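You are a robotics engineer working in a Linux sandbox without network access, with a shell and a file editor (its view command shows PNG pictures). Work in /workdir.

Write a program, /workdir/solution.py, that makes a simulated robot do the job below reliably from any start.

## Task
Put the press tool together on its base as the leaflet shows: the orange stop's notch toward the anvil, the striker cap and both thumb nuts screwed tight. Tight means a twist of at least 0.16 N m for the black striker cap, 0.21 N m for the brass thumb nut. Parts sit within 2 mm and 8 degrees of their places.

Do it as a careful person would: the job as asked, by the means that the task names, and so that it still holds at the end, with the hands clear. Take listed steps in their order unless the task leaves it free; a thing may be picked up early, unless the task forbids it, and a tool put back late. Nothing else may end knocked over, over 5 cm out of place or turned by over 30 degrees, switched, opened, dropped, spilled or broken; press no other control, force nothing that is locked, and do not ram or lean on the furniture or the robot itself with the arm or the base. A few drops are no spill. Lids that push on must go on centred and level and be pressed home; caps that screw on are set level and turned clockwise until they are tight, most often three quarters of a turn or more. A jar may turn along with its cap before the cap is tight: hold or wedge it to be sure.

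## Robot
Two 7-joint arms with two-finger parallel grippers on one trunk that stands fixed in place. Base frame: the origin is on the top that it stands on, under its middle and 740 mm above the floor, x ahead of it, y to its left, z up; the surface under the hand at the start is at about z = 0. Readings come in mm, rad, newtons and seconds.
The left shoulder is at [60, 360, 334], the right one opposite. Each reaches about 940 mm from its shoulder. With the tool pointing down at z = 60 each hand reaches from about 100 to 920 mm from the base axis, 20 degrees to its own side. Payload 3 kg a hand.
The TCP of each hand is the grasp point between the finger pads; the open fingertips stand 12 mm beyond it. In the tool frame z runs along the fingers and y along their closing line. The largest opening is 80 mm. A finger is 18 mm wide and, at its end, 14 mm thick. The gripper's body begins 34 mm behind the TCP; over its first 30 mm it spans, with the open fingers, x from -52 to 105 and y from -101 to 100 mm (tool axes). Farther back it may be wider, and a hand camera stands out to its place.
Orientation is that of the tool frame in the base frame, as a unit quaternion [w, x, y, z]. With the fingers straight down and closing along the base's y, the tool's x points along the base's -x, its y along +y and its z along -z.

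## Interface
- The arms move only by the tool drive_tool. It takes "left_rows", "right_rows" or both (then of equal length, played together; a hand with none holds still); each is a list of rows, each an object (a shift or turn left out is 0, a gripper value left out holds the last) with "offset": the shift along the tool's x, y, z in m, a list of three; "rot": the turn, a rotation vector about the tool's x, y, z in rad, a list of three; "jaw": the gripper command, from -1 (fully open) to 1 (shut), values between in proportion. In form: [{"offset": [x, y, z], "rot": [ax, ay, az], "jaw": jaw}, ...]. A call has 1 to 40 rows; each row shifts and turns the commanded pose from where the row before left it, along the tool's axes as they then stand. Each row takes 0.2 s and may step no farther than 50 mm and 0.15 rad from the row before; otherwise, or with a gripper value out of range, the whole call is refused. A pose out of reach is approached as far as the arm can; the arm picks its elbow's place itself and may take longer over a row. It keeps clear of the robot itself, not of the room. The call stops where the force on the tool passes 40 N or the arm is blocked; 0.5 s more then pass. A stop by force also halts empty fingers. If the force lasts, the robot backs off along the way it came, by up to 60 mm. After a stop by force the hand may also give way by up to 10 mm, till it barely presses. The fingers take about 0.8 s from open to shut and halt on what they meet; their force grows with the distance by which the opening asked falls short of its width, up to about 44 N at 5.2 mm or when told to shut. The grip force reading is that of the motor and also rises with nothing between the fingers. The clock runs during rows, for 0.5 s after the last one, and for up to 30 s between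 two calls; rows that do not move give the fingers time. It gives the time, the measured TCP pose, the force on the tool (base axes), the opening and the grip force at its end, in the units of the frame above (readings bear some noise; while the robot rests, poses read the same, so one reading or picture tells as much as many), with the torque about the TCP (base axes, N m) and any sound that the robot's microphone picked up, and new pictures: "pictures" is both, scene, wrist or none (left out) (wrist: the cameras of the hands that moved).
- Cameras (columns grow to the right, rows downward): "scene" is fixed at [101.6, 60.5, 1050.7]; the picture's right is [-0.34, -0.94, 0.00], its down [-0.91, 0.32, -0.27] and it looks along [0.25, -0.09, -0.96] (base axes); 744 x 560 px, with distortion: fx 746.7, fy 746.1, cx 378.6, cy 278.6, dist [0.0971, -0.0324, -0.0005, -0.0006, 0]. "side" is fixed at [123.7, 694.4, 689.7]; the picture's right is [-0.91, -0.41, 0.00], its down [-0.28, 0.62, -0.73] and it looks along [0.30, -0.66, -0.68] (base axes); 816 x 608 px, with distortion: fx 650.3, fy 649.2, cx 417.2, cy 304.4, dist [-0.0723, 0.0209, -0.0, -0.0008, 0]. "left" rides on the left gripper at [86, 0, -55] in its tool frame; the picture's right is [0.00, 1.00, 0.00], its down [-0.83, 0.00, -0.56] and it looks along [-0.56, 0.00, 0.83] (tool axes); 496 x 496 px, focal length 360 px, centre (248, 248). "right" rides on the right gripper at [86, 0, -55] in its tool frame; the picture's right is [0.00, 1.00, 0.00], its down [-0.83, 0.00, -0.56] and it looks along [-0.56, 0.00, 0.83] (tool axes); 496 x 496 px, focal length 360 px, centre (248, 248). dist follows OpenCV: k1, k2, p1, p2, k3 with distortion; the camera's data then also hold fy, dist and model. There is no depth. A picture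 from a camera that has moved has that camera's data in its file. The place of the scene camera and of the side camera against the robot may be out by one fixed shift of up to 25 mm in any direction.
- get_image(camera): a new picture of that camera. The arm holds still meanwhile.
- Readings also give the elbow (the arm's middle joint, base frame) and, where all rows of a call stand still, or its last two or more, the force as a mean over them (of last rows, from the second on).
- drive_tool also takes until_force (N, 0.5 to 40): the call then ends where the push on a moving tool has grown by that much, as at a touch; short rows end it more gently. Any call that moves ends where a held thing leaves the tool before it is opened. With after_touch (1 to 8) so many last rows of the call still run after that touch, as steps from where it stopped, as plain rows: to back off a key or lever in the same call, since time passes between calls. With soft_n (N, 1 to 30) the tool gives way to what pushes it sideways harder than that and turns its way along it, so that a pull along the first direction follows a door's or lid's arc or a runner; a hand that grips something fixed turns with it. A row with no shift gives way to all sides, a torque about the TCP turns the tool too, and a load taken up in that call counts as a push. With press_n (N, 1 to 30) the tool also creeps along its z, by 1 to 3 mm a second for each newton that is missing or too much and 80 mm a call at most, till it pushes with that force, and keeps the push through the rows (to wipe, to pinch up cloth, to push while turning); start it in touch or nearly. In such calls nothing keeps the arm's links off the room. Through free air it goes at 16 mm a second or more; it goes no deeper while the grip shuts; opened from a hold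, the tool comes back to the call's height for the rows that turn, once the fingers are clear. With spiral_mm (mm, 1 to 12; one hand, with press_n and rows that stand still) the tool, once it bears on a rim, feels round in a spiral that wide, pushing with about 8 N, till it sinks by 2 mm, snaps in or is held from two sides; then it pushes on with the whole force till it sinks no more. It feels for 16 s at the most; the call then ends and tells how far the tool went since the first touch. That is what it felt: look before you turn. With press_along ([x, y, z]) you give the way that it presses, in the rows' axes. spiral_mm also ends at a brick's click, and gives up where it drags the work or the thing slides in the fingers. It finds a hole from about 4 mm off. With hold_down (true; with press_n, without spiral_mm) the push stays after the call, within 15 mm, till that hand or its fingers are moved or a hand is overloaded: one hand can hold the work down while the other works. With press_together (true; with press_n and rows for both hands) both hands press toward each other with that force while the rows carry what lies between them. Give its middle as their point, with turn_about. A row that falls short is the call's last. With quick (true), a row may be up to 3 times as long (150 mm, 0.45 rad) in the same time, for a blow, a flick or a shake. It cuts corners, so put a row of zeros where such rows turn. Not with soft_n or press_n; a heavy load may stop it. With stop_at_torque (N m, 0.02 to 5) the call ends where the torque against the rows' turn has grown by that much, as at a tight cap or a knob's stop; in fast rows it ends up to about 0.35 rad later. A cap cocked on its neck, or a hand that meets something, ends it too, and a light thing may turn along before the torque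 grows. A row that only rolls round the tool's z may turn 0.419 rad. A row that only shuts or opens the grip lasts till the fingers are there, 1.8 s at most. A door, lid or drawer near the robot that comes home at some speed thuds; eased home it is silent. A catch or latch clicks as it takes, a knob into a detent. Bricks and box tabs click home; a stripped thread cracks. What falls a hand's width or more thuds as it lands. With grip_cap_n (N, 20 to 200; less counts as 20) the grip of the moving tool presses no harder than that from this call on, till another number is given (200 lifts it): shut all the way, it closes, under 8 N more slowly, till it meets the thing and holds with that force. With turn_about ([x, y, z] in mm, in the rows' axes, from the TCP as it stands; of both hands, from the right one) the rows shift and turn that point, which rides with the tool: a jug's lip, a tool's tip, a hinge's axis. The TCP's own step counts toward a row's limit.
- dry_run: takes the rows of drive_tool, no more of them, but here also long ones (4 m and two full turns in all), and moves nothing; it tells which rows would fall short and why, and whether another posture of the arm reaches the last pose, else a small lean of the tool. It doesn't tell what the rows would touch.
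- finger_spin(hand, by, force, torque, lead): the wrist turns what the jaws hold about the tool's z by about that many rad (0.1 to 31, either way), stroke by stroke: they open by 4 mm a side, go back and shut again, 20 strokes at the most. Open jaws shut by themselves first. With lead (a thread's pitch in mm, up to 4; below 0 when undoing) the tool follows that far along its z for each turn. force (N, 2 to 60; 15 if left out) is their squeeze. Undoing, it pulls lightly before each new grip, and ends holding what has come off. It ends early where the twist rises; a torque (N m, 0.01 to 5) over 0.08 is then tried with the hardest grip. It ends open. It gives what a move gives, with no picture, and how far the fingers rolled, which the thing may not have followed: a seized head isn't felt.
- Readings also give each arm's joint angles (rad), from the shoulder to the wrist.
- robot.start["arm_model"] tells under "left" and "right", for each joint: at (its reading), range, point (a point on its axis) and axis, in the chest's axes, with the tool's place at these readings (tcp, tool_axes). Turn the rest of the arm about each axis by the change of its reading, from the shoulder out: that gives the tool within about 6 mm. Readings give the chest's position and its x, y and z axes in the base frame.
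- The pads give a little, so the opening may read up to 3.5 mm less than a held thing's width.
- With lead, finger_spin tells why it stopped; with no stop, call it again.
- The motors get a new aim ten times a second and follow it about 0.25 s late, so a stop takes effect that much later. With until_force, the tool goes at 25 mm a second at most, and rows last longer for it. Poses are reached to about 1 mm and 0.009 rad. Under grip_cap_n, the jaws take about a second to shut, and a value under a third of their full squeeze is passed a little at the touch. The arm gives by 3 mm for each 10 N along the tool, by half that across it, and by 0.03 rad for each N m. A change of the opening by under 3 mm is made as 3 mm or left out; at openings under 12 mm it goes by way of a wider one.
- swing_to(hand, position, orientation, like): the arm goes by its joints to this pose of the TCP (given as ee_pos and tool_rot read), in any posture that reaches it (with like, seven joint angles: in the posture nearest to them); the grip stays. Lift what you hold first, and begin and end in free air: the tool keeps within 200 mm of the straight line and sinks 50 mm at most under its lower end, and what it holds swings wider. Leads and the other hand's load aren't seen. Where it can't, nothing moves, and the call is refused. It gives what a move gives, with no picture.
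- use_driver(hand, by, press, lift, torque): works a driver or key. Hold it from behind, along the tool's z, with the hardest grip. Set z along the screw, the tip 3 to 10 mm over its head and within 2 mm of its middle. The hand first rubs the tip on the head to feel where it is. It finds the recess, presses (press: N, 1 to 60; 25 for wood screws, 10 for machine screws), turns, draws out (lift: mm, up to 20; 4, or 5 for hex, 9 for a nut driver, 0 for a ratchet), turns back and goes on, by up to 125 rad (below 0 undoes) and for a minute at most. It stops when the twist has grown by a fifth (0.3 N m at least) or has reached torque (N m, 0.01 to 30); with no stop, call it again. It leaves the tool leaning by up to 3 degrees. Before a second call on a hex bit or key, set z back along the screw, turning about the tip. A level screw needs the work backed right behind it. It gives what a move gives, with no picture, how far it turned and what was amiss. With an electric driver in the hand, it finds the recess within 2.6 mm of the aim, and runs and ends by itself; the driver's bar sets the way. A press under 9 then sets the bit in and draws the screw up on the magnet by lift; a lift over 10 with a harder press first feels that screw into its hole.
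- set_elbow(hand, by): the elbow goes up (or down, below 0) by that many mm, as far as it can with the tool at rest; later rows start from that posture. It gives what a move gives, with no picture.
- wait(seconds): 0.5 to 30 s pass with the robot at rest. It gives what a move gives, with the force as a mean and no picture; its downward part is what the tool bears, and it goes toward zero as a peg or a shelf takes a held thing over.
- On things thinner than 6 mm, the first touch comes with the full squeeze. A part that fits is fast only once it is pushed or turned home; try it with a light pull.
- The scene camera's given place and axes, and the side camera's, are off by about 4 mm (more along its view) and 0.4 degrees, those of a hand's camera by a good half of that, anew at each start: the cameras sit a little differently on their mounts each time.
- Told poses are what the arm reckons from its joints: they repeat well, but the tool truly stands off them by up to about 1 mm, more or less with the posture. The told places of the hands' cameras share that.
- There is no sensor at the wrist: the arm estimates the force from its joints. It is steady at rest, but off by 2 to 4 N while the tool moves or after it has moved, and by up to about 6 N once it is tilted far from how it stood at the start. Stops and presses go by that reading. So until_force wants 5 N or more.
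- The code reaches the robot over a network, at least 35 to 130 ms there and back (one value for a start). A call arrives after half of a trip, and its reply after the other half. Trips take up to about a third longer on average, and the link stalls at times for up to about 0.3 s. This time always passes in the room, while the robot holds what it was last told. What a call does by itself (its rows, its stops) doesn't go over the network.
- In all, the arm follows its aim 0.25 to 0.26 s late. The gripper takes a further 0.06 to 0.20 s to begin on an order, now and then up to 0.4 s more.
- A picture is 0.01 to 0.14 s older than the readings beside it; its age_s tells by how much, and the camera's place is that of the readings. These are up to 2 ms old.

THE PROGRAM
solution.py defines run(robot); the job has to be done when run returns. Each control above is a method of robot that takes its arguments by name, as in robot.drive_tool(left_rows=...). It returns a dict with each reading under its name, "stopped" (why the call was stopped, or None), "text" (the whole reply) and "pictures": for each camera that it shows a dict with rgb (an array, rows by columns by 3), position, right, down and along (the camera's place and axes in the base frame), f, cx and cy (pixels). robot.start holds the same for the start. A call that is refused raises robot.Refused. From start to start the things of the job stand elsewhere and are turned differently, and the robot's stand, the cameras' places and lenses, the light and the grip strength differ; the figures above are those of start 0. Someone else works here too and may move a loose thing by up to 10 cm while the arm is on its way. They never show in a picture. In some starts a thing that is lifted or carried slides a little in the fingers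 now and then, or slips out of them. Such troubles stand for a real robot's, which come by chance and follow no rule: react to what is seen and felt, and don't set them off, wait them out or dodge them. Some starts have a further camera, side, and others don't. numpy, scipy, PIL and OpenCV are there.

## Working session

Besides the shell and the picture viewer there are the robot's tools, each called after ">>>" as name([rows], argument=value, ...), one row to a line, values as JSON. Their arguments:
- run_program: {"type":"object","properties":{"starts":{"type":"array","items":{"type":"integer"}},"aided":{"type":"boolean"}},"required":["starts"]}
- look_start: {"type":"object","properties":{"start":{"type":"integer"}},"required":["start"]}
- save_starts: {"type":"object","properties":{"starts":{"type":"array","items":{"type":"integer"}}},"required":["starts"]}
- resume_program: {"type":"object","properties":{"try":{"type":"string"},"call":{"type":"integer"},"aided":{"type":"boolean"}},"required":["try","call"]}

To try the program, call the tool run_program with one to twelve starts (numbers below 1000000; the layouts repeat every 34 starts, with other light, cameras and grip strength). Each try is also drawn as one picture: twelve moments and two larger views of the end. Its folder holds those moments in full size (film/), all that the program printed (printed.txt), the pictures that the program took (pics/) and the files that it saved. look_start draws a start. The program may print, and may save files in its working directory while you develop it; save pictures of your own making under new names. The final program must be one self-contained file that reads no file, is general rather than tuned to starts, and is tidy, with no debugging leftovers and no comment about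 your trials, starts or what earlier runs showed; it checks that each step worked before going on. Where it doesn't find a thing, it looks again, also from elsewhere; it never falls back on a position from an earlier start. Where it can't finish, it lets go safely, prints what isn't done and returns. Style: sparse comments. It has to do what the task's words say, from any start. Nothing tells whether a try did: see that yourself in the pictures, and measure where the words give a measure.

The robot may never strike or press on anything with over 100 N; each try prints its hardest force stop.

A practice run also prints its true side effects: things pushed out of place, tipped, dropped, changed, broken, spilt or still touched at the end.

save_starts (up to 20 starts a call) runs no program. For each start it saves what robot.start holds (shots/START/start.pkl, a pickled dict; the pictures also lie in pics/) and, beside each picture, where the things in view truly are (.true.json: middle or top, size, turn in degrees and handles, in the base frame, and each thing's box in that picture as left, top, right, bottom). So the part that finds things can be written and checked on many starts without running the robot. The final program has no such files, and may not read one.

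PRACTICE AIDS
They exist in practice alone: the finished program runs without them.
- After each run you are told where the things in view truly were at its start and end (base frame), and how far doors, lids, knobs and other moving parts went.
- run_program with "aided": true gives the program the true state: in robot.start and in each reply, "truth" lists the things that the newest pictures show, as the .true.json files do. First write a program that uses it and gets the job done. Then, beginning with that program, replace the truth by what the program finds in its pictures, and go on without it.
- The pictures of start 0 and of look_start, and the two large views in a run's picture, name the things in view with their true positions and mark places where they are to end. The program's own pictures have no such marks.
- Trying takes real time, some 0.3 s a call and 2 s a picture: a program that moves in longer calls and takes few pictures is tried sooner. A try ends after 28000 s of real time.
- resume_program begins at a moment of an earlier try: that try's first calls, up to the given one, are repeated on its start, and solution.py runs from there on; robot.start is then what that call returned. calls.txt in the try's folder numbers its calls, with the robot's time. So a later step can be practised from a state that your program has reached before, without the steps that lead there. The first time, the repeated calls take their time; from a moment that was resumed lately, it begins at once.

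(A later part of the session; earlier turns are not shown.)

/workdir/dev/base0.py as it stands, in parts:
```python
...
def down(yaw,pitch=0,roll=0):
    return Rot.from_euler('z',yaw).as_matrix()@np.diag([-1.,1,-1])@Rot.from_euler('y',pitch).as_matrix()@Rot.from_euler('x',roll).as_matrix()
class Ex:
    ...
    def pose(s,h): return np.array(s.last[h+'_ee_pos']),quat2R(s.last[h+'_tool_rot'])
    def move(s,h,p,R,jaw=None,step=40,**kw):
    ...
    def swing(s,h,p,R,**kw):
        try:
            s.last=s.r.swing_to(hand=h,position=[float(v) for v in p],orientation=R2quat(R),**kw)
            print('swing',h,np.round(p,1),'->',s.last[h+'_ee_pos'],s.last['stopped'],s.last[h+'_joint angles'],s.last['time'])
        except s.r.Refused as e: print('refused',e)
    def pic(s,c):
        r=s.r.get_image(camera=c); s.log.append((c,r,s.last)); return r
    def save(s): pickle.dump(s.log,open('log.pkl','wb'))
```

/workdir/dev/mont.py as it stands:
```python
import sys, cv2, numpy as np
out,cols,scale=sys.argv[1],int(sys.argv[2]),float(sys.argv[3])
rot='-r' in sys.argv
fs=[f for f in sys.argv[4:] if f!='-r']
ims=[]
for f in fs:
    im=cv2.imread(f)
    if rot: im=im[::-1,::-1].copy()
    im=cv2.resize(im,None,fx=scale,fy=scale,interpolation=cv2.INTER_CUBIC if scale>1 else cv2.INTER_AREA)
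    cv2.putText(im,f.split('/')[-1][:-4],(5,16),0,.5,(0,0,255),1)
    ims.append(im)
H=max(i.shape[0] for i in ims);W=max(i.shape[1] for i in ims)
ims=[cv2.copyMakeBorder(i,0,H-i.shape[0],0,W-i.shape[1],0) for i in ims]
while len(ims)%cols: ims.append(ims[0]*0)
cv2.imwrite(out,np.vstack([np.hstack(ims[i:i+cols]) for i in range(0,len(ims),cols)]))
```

View /workdir/view/a.png

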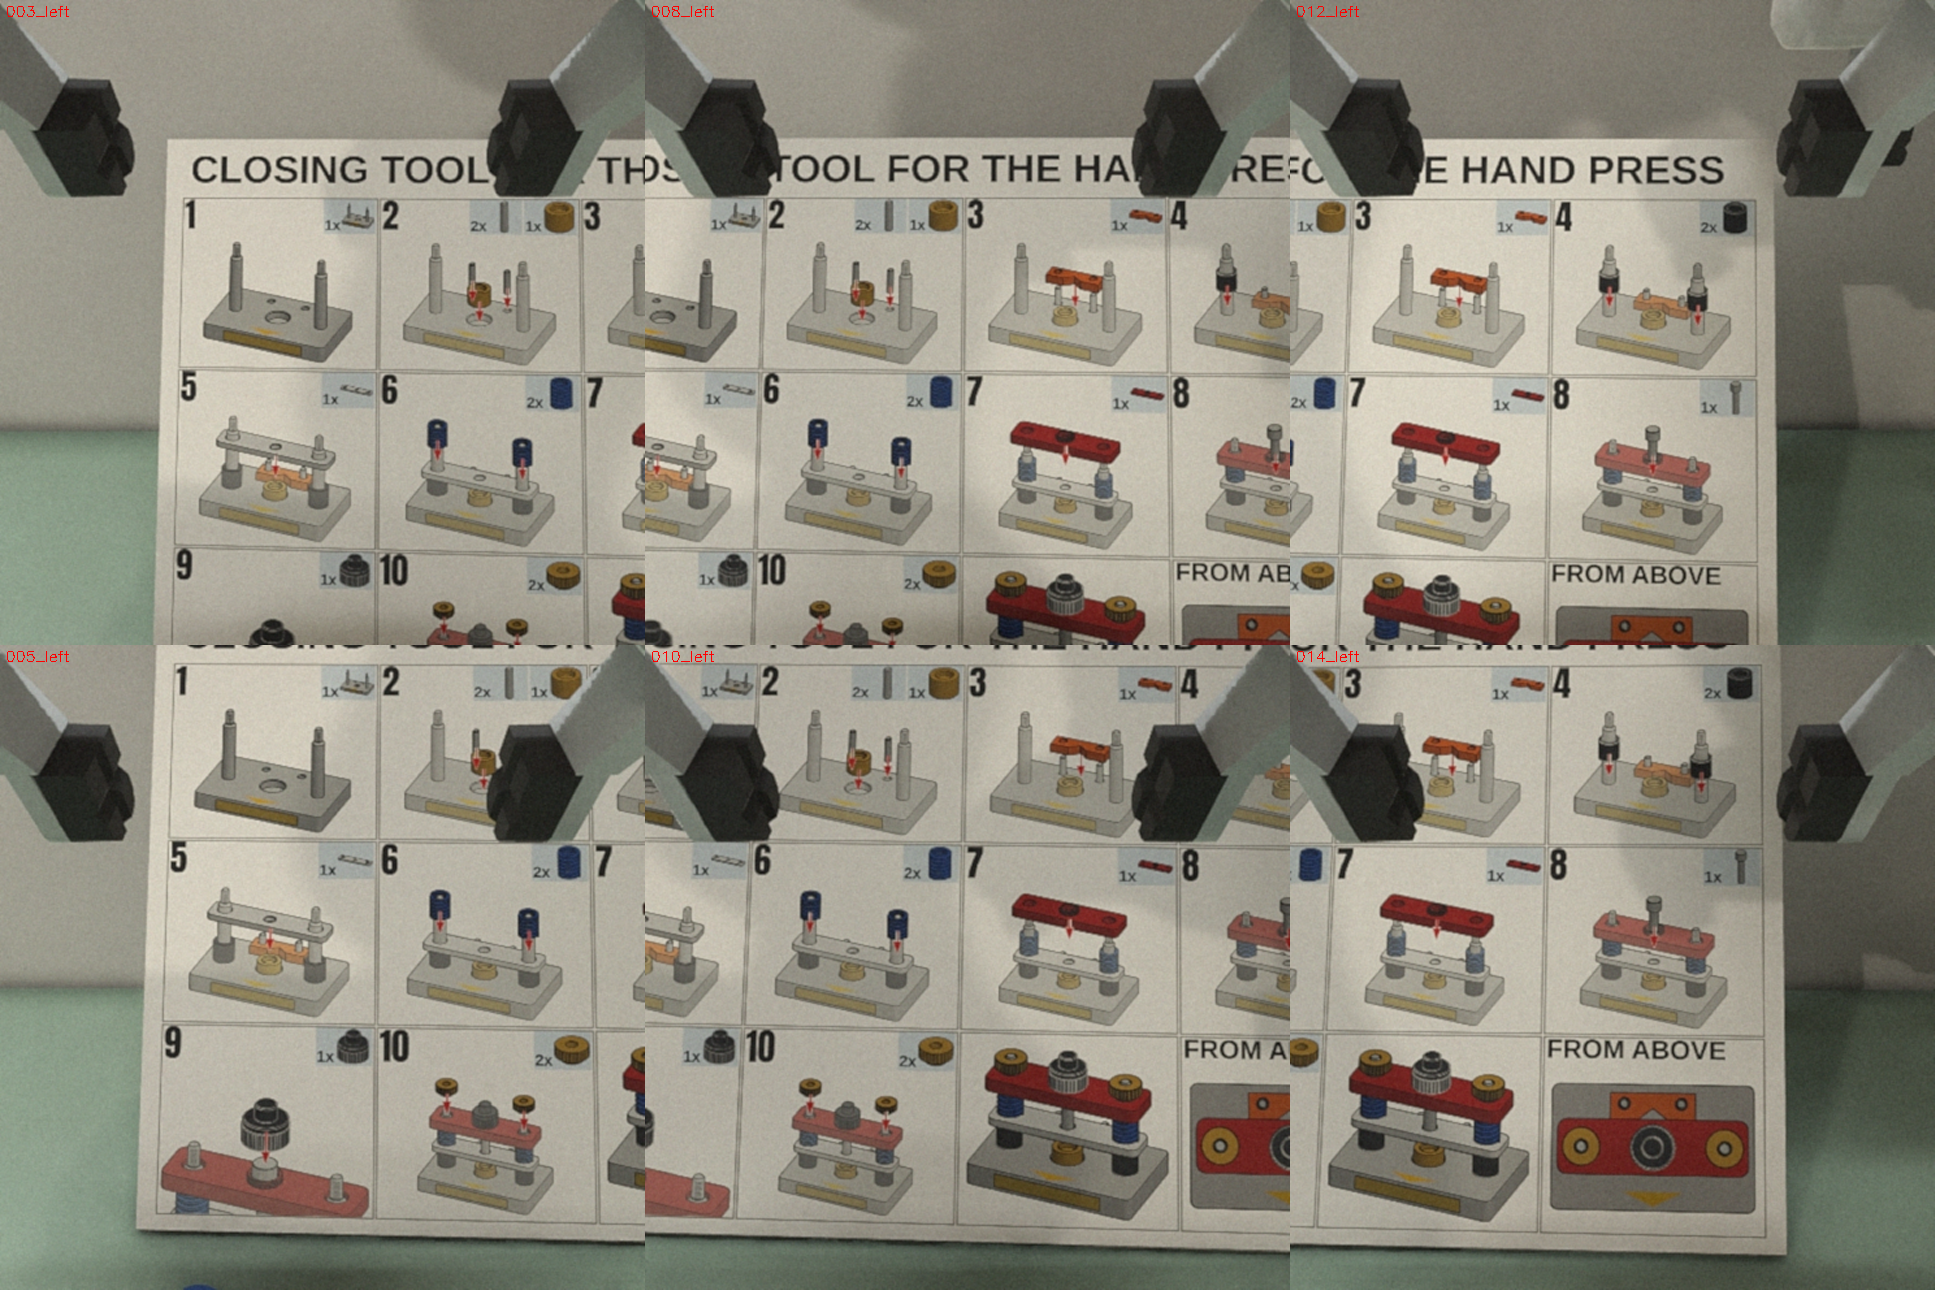

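```bash
cd /workdir; cat dev/base0.py > solution.py; cat >> solution.py <<'E'
def run(robot):
    e=Ex(robot)
    T=robot.start['truth']
    print(type(T), T[0] if isinstance(T,list) else T.keys())
    cam=np.array([86,0,-55.]); al=np.array([-.5621,0,.827])
    h='left'
    e.move(h,(400,150,350),down(0))
    e.move('right',(400,-400,350),down(0))
    def look(h,tgt,yaw,dist,pitch=0):
        R=down(yaw,pitch)
        p=np.array(tgt)-R@al*dist-R@cam
        p0,_=e.pose(h)
        e.move(h,(p0[0],p0[1],max(p0[2],200)),e.pose(h)[1])
        e.move(h,(p[0],p[1],max(p[2],200)),R)
        e.move(h,p,R); e.pic(h)
    look(h,(265,12,40),0,190)
    look(h,(265,12,40),-1.57,190)
    look(h,(265,12,40),0,230,.6)
    look(h,(133,148,10),-1.57,160)
    look(h,(221,298,18),0,160)
    look(h,(316,202,13),0,110)
    look(h,(407,110,16),0,110)
    look(h,(379,-48,6),0,110)
    e.move(h,(300,200,300),down(0))
    h='right'
    look(h,(329,-138,11),0,110)
    look(h,(346,-227,16),0,110)
    look(h,(345,-330,23),0,120)
    look(h,(273,-176,8),0,110)
    look(h,(141,-281,34),1.0,130)
    e.move(h,(330,-200,300),down(0))
    e.pic('side'); e.pic('scene')
    # look at the other gripper
    for yaw in (0,-1.57,1.57):
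        e.move('left',(330,130,250),down(yaw))
        e.move('right',(330,-170,300),down(1.57,-.97))
        e.pic('right')
    e.save()
E
```

```text
(no output)
```

>>> run_program(starts=[4], aided=true)

```text
start 4: the program ran to its end; ended at 81 s after 67 calls; force stops 0; side effects: none; picture: runs/005_start4/film.png
truly, at the start (base frame, mm): press tool base middle [265.0, 12.0, 61.0], turned -90.0 degrees; brass anvil middle [329.0, -138.0, 11.0], turned 170.0 degrees; steel dowel middle [335.0, -313.0, 23.0], turned -60.0 degrees; steel dowel middle [355.0, -347.0, 23.0], turned -60.0 degrees; orange back stop middle [379.0, -48.0, 6.0], turned 61.0 degrees; black stop collar middle [316.0, 202.0, 13.0], turned 45.0 degrees; blue die spring middle [80.0, -100.0, 16.0], turned 139.0 degrees; black stop collar middle [162.0, -78.0, 13.0], turned 53.0 degrees; blue die spring middle [407.0, 110.0, 16.0], turned -154.0 degrees; silver stripper plate middle [221.0, 298.0, 18.0], turned -79.0 degrees; red top plate middle [133.0, 148.0, 10.0], turned -11.0 degrees; steel punch middle [141.0, -281.0, 34.0], turned -73.0 degrees; black striker cap middle [346.0, -227.0, 16.0], turned -111.0 degrees; brass thumb nut middle [184.0, -162.0, 8.0], turned -137.0 degrees; brass thumb nut middle [273.0, -176.0, 8.0], turned 167.0 degrees; press tool leaflet middle [550.0, -61.0, 133.0], turned -91.0 degrees
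truly, at the end (base frame, mm): press tool base middle [265.0, 12.0, 61.0], turned -90.0 degrees; brass anvil middle [329.0, -138.0, 11.0], turned 170.0 degrees; steel dowel middle [335.0, -313.0, 23.0], turned -60.0 degrees; steel dowel middle [355.0, -347.0, 23.0], turned -60.0 degrees; orange back stop middle [379.0, -48.0, 6.0], turned 61.0 degrees; black stop collar middle [316.0, 202.0, 13.0], turned 45.0 degrees; blue die spring middle [80.0, -100.0, 16.0], turned 139.0 degrees; black stop collar middle [162.0, -78.0, 13.0], turned 53.0 degrees; blue die spring middle [407.0, 110.0, 16.0], turned -154.0 degrees; silver stripper plate middle [221.0, 298.0, 18.0], turned -79.0 degrees; red top plate middle [133.0, 148.0, 10.0], turned -11.0 degrees; steel punch middle [141.0, -281.0, 34.0], turned -73.0 degrees; black striker cap middle [346.0, -227.0, 16.0], turned -111.0 degrees; brass thumb nut middle [184.0, -162.0, 8.0], turned -137.0 degrees; brass thumb nut middle [273.0, -176.0, 8.0], turned 167.0 degrees; wooden plate rest middle [275.0, 306.0, 7.0], turned -82.0 degrees
9, 0.476, 2.8, 0.26, 0.661, 0.459] 47.6
move right [ 370.2 -227.   200. ] -> [369.5, -226.7, 199.8] None [1.8, -0.4, 0.1] [0.131, -0.44, 0.316, 2.887, 0.216, 0.688, 0.255] 48.8
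move right [ 370.2 -227.    52. ] -> [370.9, -227.6, 52.9] None [2.0, -0.1, 1.5] [0.08, 0.162, 0.23, 2.876, -0.353, 0.117, 0.663] 50.2
move right [ 370.9 -227.6  200. ] -> [370.4, -226.9, 198.9] None [0.3, -2.4, -1.1] [0.038, -0.45, 0.424, 2.885, 0.281, 0.689, 0.209] 51.9
move right [ 363.5 -330.   200. ] -> [363.6, -330.3, 200.3] None [0.4, -0.2, 1.5] [-0.086, -0.559, 0.227, 2.983, 0.185, 0.714, -0.037] 53.0
move right [ 363.5 -330.    67.2] -> [363.8, -330.1, 67.1] None [0.4, -1.0, 1.0] [-0.202, 0.037, 0.267, 2.995, -0.12, 0.113, 0.188] 54.7
move right [ 363.8 -330.1  200. ] -> [363.5, -330.2, 200.1] None [1.3, -2.2, 1.0] [-0.115, -0.564, 0.269, 2.985, 0.211, 0.714, -0.044] 56.1
move right [ 297.2 -176.   200. ] -> [295.7, -176.1, 200.5] None [0.6, -1.7, 0.5] [0.236, -0.634, 0.529, 2.985, 0.449, 0.777, 0.34] 57.9
move right [ 297.2 -176.    44. ] -> [298.8, -176.0, 44.0] None [0.1, -1.1, -0.2] [0.183, 0.176, 0.253, 2.929, -0.815, 0.065, 1.25] 59.9
move right [ 298.8 -176.   200. ] -> [297.3, -177.5, 200.0] None [1.4, -1.6, 0.7] [0.124, -0.675, 0.665, 2.979, 0.565, 0.803, 0.26] 62.1
move right [ 148.  -270.1  200. ] -> [249.9, -206.9, 201.1] None [1.1, -0.4, 0.2] [-0.314, -1.719, 1.243, 3.032, 1.257, 1.756, -0.538] 63.7
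move right [ 148.  -270.1   86.5] -> [249.7, -206.7, 199.9] None [0.9, -1.1, 0.3] [-0.312, -1.714, 1.246, 3.032, 1.26, 1.752, -0.545] 64.5
move right [ 330. -200.  300.] -> [329.6, -200.7, 300.1] None [0.5, -2.1, 1.5] [-0.658, -1.384, 0.979, 2.717, 0.951, 1.628, -0.305] 66.0
move left [330. 130. 250.] -> [329.5, 129.7, 250.0] None [-1.4, 2.3, -0.5] [-0.33, -0.894, 1.042, 2.721, 0.827, 1.152, 0.066] 67.3
move right [ 330. -170.  300.] -> [330.5, -169.4, 300.5] None [-2.3, -3.7, 1.4] [-0.463, -0.911, 0.593, 2.96, 1.428, 1.541, -2.18] 70.5
move left [330. 130. 250.] -> [330.1, 129.8, 250.4] None [-2.8, -1.0, 0.1] [-0.073, -0.668, 0.81, 2.754, 0.576, 0.972, -1.309] 73.8
move right [ 330. -170.  300.] -> [329.4, -169.6, 299.6] None [-1.0, -3.4, 1.8] [-0.461, -0.911, 0.595, 2.96, 1.419, 1.541, -2.178] 74.5
move left [330. 130. 250.] -> [330.0, 129.6, 250.0] None [-0.4, 0.5, -2.1] [-0.501, -1.175, 1.155, 2.691, 1.031, 1.381, 1.485] 79.8
move right [ 330. -170.  300.] -> [330.2, -170.2, 300.0] None [-2.0, -2.1, 1.7] [-0.463, -0.911, 0.593, 2.958, 1.417, 1.541, -2.169] 80.6
```

```bash
cd /workdir; ls runs/005_start4/pics/*.png | tr '\n' ' '; head -3 runs/005_start4/printed.txt; python3 dev/mont.py view/a.png 4 1 -r $(ls runs/005_start4/pics/*_{left,right}.png | sort | grep -v 000_ | head -12)
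```

```text
runs/005_start4/pics/000_left.png runs/005_start4/pics/000_right.png runs/005_start4/pics/000_scene.png runs/005_start4/pics/000_side.png runs/005_start4/pics/007_left.png runs/005_start4/pics/012_left.png runs/005_start4/pics/017_left.png runs/005_start4/pics/022_left.png runs/005_start4/pics/026_left.png runs/005_start4/pics/031_left.png runs/005_start4/pics/036_left.png runs/005_start4/pics/040_left.png runs/005_start4/pics/046_right.png runs/005_start4/pics/051_right.png runs/005_start4/pics/056_right.png runs/005_start4/pics/061_right.png runs/005_start4/pics/065_right.png runs/005_start4/pics/068_side.png runs/005_start4/pics/069_scene.png runs/005_start4/pics/072_right.png runs/005_start4/pics/076_right.png runs/005_start4/pics/080_right.png <class 'list'> {'name': 'press tool base', 'centre': [265.0, 12.0, 61.0], 'size': [170.0, 104.0, 122.0], 'yaw': -90.0, 'tilt': 0, 'foot_top_z': [0.0, 122.0]}
move left [400. 150. 350.] -> [399.2, 150.1, 349.7] None [-0.6, 0.5, -0.1] [0.391, -0.478, 0.15, 2.503, 0.077, 1.108, 0.49] 1.7
move right [ 400. -400.  350.] -> [399.4, -399.4, 350.5] None [1.7, -1.2, 0.7] [-0.026, -0.675, -0.079, 2.649, -0.054, 1.162, -0.07] 3.3
```

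View /workdir/view/a.png

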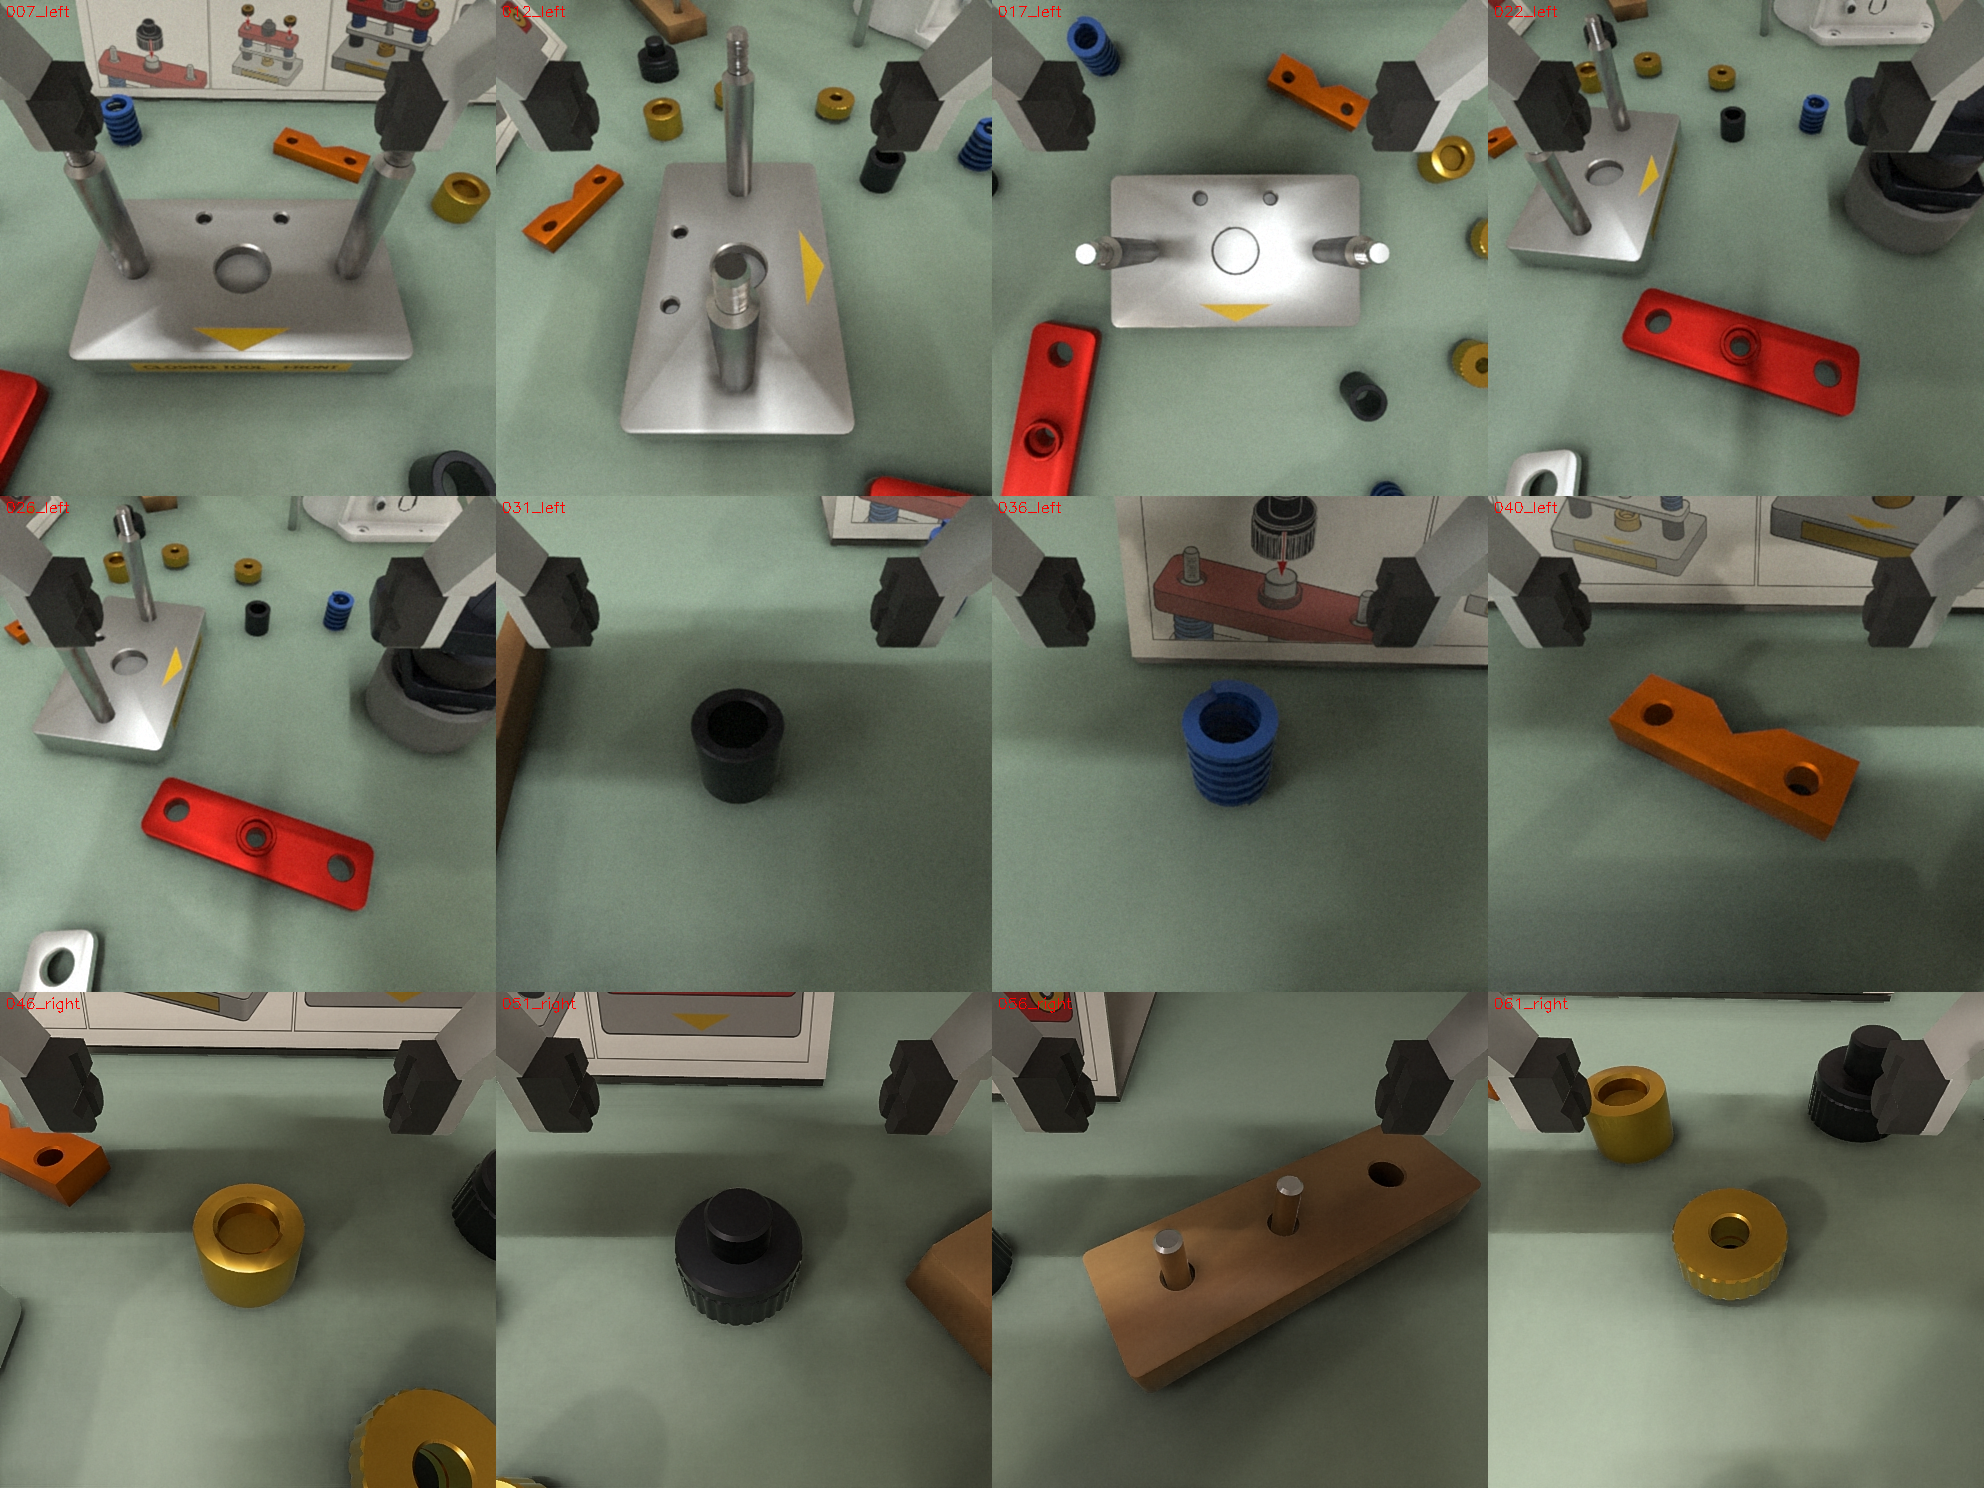

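```bash
cd /workdir; python3 dev/mont.py view/a.png 4 1 -r runs/005_start4/pics/0{65,72,76,80}_right.png; python3 - <<'E'
import os
for gl in ('osmesa','egl'):
    print(gl, os.system(f'MUJOCO_GL={gl} python3 -c "import mujoco; m=mujoco.MjModel.from_xml_string(\'<mujoco><worldbody><geom size=\\"1\\"/></worldbody></mujoco>\'); r=mujoco.Renderer(m,100,100); d=mujoco.MjData(m); r.update_scene(d); print(r.render().shape, mujoco.__version__)" 2>&1 | tail -1'))
E
lscpu | grep -E "Model name|Flags" | cut -c1-900
```

```text
AttributeError: 'NoneType' object has no attribute 'glGetError'
AttributeError: 'NoneType' object has no attribute 'eglQueryString'
osmesa 0
egl 0bash: lscpu: command not found
```

View /workdir/view/a.png

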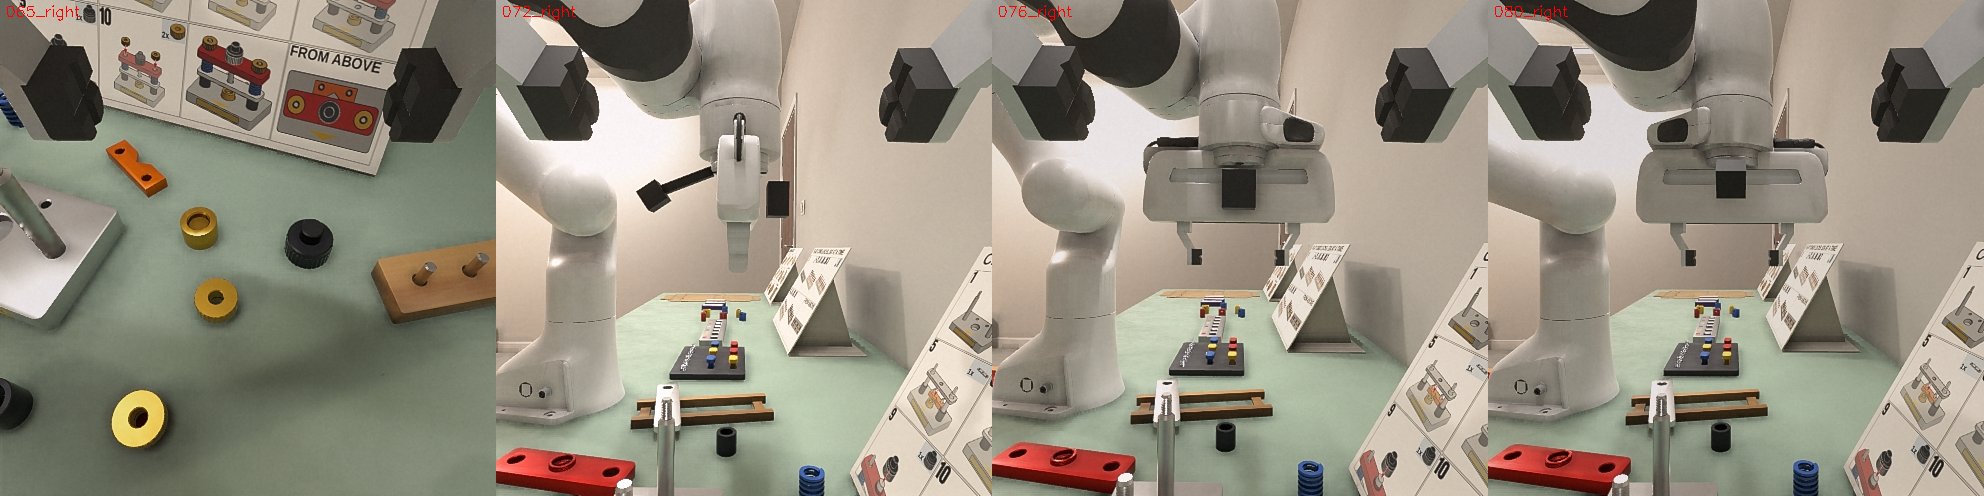

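```bash
cd /workdir; cat > dev/rect.py <<'E'
import numpy as np, cv2, json
def load(f):
    c=json.load(open(f[:-4]+'.json')); c={k:(np.array(v) if isinstance(v,list) else v) for k,v in c.items()}
    c['rgb']=cv2.imread(f)[:,:,::-1].copy(); return c
def proj(c,P):
    d=np.asarray(P,float)-c['position']; z=d@c['along']; x=d@c['right']/z; y=d@c['down']/z
    if 'dist' in c:
        k1,k2,p1,p2,k3=c['dist']; r=x*x+y*y; g=1+k1*r+k2*r*r
        x,y=x*g+2*p1*x*y+p2*(r+2*x*x),y*g+p1*(r+2*y*y)+2*p2*x*y
    return np.stack([c['f']*x+c['cx']-.5,c.get('fy',c['f'])*y+c['cy']-.5],-1)
def rect(c,o,u,v,ur,vr,s=4,grid=10,gamma=1):
    a=np.arange(ur[0],ur[1],1/s);b=np.arange(vr[0],vr[1],1/s)
    P=np.array(o,float)+a[None,:,None]*np.array(u,float)+b[:,None,None]*np.array(v,float)
    m=proj(c,P).astype(np.float32)
    im=cv2.remap(c['rgb'][:,:,::-1],m[...,0],m[...,1],cv2.INTER_CUBIC)
    im=(255*(im/255.)**gamma).astype(np.uint8)
    if grid:
        ov=im.copy()
        for t in range(int(np.ceil(ur[0]/grid))*grid,int(ur[1]),grid):
            x=int(round((t-ur[0])*s)); cv2.line(ov,(x,0),(x,len(b)),(0,255,255),1)
            if t%(2*grid)==0: cv2.putText(im,str(t),(x+1,12),0,.4,(0,0,255));cv2.putText(ov,str(t),(x+1,12),0,.4,(0,0,255))
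        for t in range(int(np.ceil(vr[0]/grid))*grid,int(vr[1]),grid):
            y=int(round((t-vr[0])*s)); cv2.line(ov,(0,y),(len(a),y),(0,255,255),1)
            if t%(2*grid)==0: cv2.putText(im,str(t),(1,y-2),0,.4,(0,0,255));cv2.putText(ov,str(t),(1,y-2),0,.4,(0,0,255))
        im=cv2.addWeighted(im,.7,ov,.3,0)
    return im
def hcat(l):
    H=max(i.shape[0] for i in l); return np.hstack([cv2.copyMakeBorder(i,0,H-i.shape[0],0,4,0) for i in l])
def vcat(l):
    W=max(i.shape[1] for i in l); return np.vstack([cv2.copyMakeBorder(i,0,4,0,W-i.shape[1],0) for i in l])
E
python3 - <<'E'
import sys; sys.path.insert(0,'dev')
from rect import *
d='runs/005_start4/pics/'
a=rect(load(d+'072_right.png'),(329.5,129.7,250),(-1,0,0),(0,0,-1),(-80,120),(-200,25),3.5,gamma=.7)
b=rect(load(d+'076_right.png'),(330.1,129.8,250.4),(1,0,0),(0,0,-1),(-120,120),(-200,25),3.5,gamma=.7)
cv2.imwrite('view/a.png',hcat([a,b]))
E
```

```text
(no output)
```

View /workdir/view/a.png

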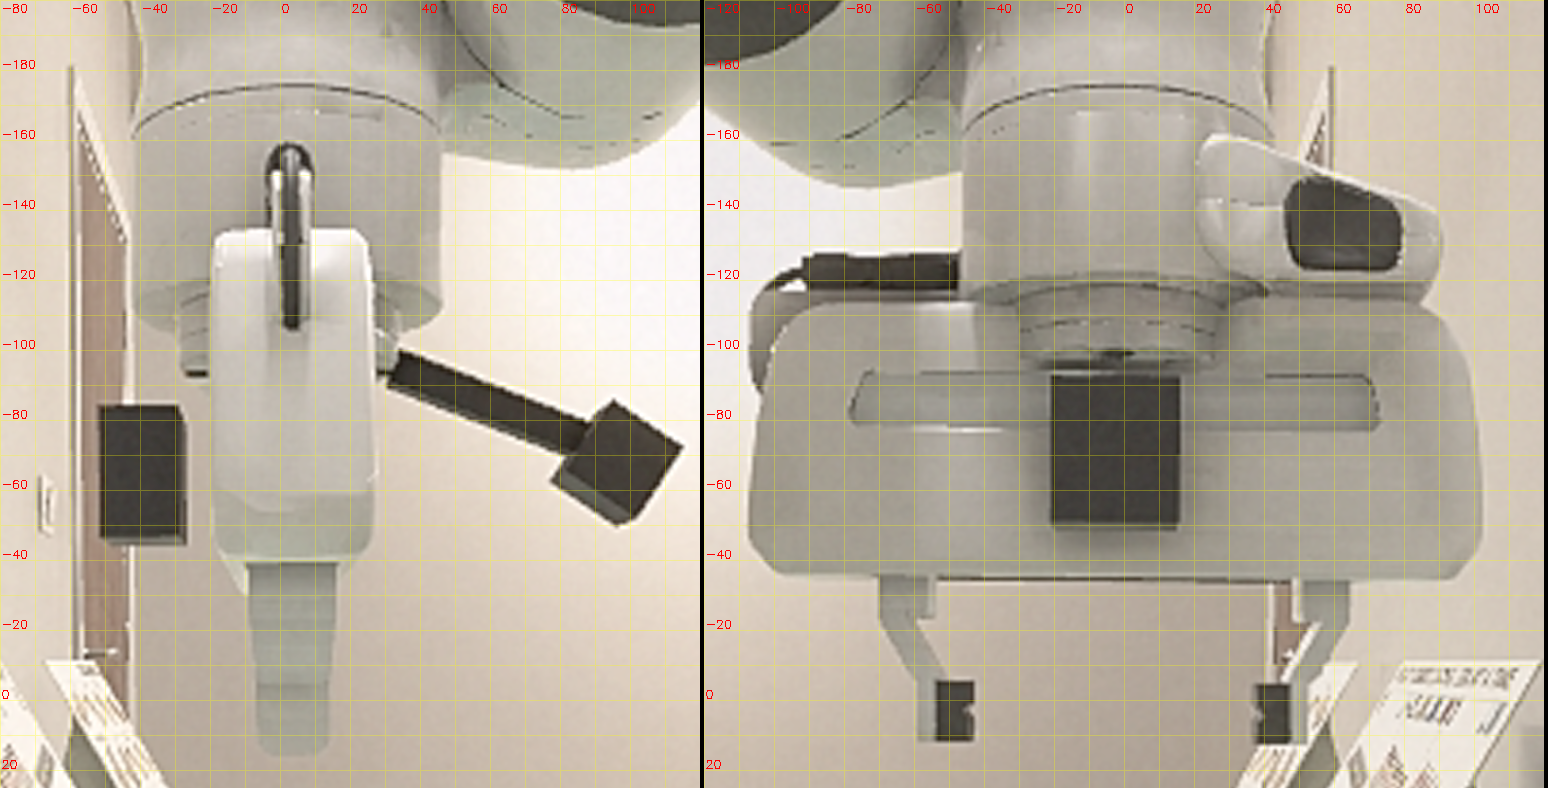

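```bash
cd /workdir; python3 - <<'E'
import sys; sys.path.insert(0,'dev')
from rect import *
d='runs/005_start4/pics/'
ims=[]
for f in ('007','012','017'):
    c=load(d+f+'_left.png')
    ims.append(rect(c,(265,12,20),(0,-1,0),(-1,0,0),(-95,95),(-60,60),3.4))
c=load(d+'012_left.png')
r2=[rect(c,(265,12-58,0),(1,0,0),(0,0,-1),(-20,20),(-135,0),5)]
c=load(d+'007_left.png')
r2.append(rect(c,(265,12,0),(0,-1,0),(0,0,-1),(-80,80),(-135,0),5))
c=load(d+'072_right.png');print(c['position'])
r2.append(rect(c,(265,12+58,0),(1,0,0),(0,0,-1),(-20,20),(-135,0),5))
c=load(d+'022_left.png');a=np.radians(-11)
r2.append(rect(c,(133,148,12),(-np.sin(a),np.cos(a),0),(np.cos(a),np.sin(a),0),(-35,35),(-90,90),3.75))
cv2.imwrite('view/a.png',vcat([hcat(ims),hcat(r2)]))
E
```

```text
[ 330.4 -263.1  259.9]
```

View /workdir/view/a.png

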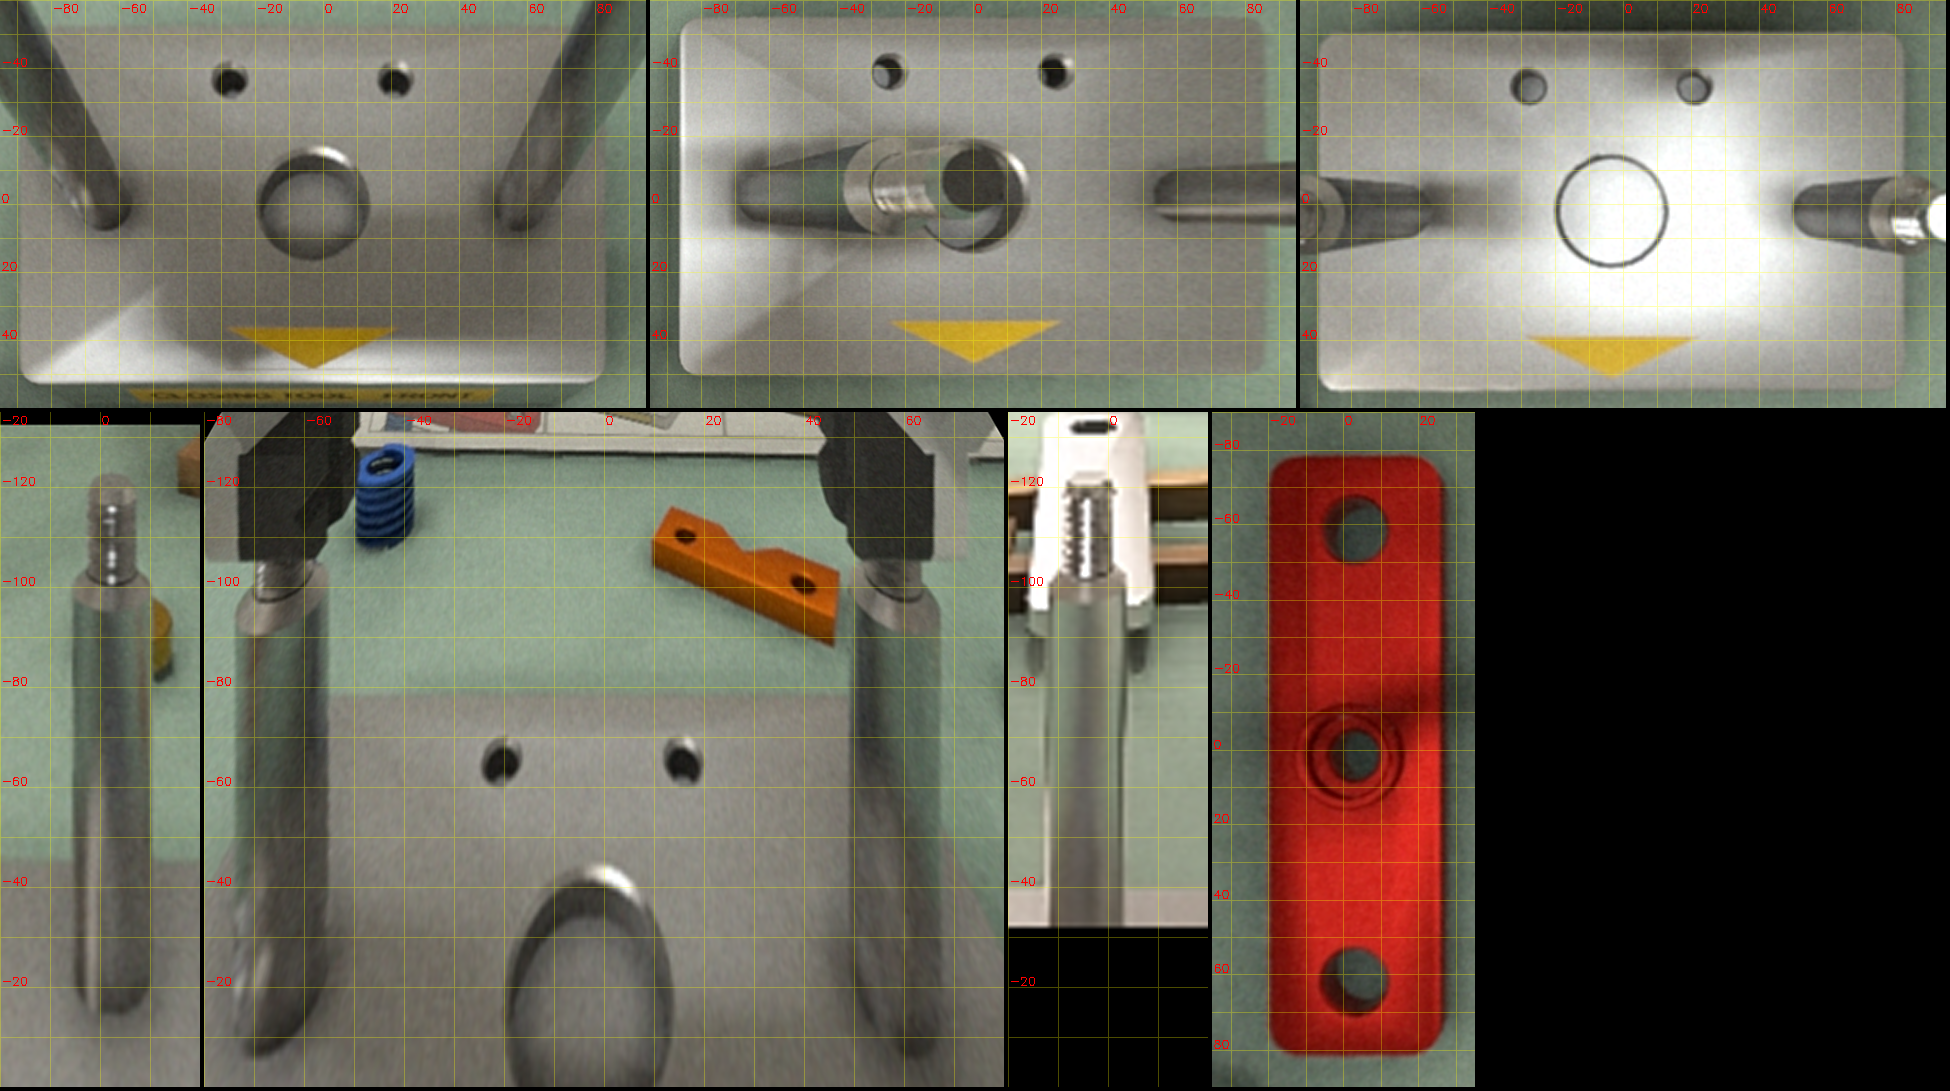

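```bash
cd /workdir; cat dev/base0.py > solution.py; cat >> solution.py <<'E'
def run(robot):
    sys.stdout=open('log.txt','w')
    e=Ex(robot)
    h='left'
    e.move('right',(400,-400,350),down(0))
    e.move(h,(350,150,350),down(0))
    e.move(h,(330,100,200),down(0))
    def row(d,n=1,**kw):
        r=robot.drive_tool(left_rows=[{'offset':[v/1000 for v in d]}]*n,**kw); e.last=r
        print(d,n,r['left_ee_pos'],r['left_tool_rot'],r['left_ft_force'],r['time'])
        return r
    for i in range(3): r=row((0,0,0))
    print(r['text'])
    for d in [(1,0,0)]*3+[(-1,0,0)]*3+[(0,.5,0)]*4+[(0,-.5,0)]*4+[(0,0,1)]*3+[(0,0,10)]*2+[(0,0,-10)]*2+[(0,0,0)]: row(d)
    r=robot.wait(seconds=2); print(r['text'])
    try:
        r=robot.dry_run(left_rows=[{'offset':[0,0,.1]},{'offset':[.2,.2,0]},{'rot':[0,0,3]}]); print(r)
        r=robot.dry_run(left_rows=[{'offset':[0,0,.1]}]); print(r)
        r=robot.dry_run(left_rows=[{'offset':[0,-.3,0]},{'offset':[0,-.3,0]},{'offset':[0,-.3,0]}]); print(r)
        r=robot.dry_run(left_rows=[{'offset':[.3,-.1,0]}]); print(r)
        r=robot.dry_run(left_rows=[{'rot':[0,0,-3]},{'rot':[0,0,-1]},{'rot':[0,0,-1]}]); print(r)
    except robot.Refused as x: print('refused',x)
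    e.move(h,(400,200,300),down(0))
    e.move(h,(350,200,300),down(-2.6,-.6)); e.pic(h)
    e.move(h,(400,200,400),down(-1.6,-.7)); e.pic(h)
    e.move(h,(250,-50,400),down(-1.9,-.4)); e.pic(h)
    e.move(h,(400,300,400),down(0))
    e.move('right',(400,-300,350),down(2.3,-.6)); e.pic('right')
    e.move('right',(400,-300,350),down(0))
    e.move('right',(400,-300,350),down(-1.5,-.6)); e.pic('right')
    e.move('right',(400,-300,350),down(0))
    e.move('right',(60,-700,350),down(0)); e.pic('scene')
    e.swing('right',(150,-480,250),down(0)); e.pic('scene')
    sys.stdout.flush()
E
```

```text
(no output)
```

>>> run_program(starts=[5])

```text
start 5: the program ran to its end; ended at 55 s after 52 calls; force stops 1, the hardest at 40 N; side effects: none; picture: runs/006_start5/film.png
truly, at the start (base frame, mm): press tool base middle [306.0, 27.0, 61.0], turned 79.0 degrees; brass anvil middle [290.0, 192.0, 11.0], turned -178.0 degrees; steel dowel middle [442.0, -175.0, 23.0], turned -104.0 degrees; steel dowel middle [433.0, -214.0, 23.0], turned -104.0 degrees; orange back stop middle [117.0, 133.0, 6.0], turned -7.0 degrees; black stop collar middle [578.0, -361.0, 13.0], turned 62.0 degrees; blue die spring middle [190.0, 55.0, 16.0], turned 15.0 degrees; black stop collar middle [224.0, -191.0, 13.0], turned 83.0 degrees; blue die spring middle [411.0, -92.0, 16.0], turned 5.0 degrees; silver stripper plate middle [261.0, 383.0, 18.0], turned -98.0 degrees; red top plate middle [462.0, 129.0, 10.0], turned 98.0 degrees; steel punch middle [179.0, -281.0, 34.0], turned 165.0 degrees; black striker cap middle [288.0, -141.0, 16.0], turned 134.0 degrees; brass thumb nut middle [429.0, -8.0, 8.0], turned -145.0 degrees; brass thumb nut middle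 [358.0, -348.0, 8.0], turned 99.0 degrees; press tool leaflet middle [626.0, 41.0, 133.0], turned -89.0 degrees
truly, at the end (base frame, mm): press tool base middle [306.0, 27.0, 61.0], turned 79.0 degrees; brass anvil middle [290.0, 192.0, 11.0], turned -178.0 degrees; steel dowel middle [442.0, -175.0, 23.0], turned -104.0 degrees; steel dowel middle [433.0, -214.0, 23.0], turned -104.0 degrees; orange back stop middle [117.0, 133.0, 6.0], turned -7.0 degrees; black stop collar middle [578.0, -361.0, 13.0], turned 62.0 degrees; blue die spring middle [190.0, 55.0, 16.0], turned 15.0 degrees; black stop collar middle [224.0, -191.0, 13.0], turned 83.0 degrees; blue die spring middle [411.0, -92.0, 16.0], turned 5.0 degrees; silver stripper plate middle [261.0, 383.0, 18.0], turned -98.0 degrees; red top plate middle [462.0, 129.0, 10.0], turned 98.0 degrees; steel punch middle [179.0, -281.0, 34.0], turned 165.0 degrees; black striker cap middle [288.0, -141.0, 16.0], turned 134.0 degrees; brass thumb nut middle [429.0, -8.0, 8.0], turned -145.0 degrees; brass thumb nut middle [358.0, -348.0, 8.0], turned 99.0 degrees; wooden plate rest middle [315.0, 372.0, 7.0], turned -101.0 degrees
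```

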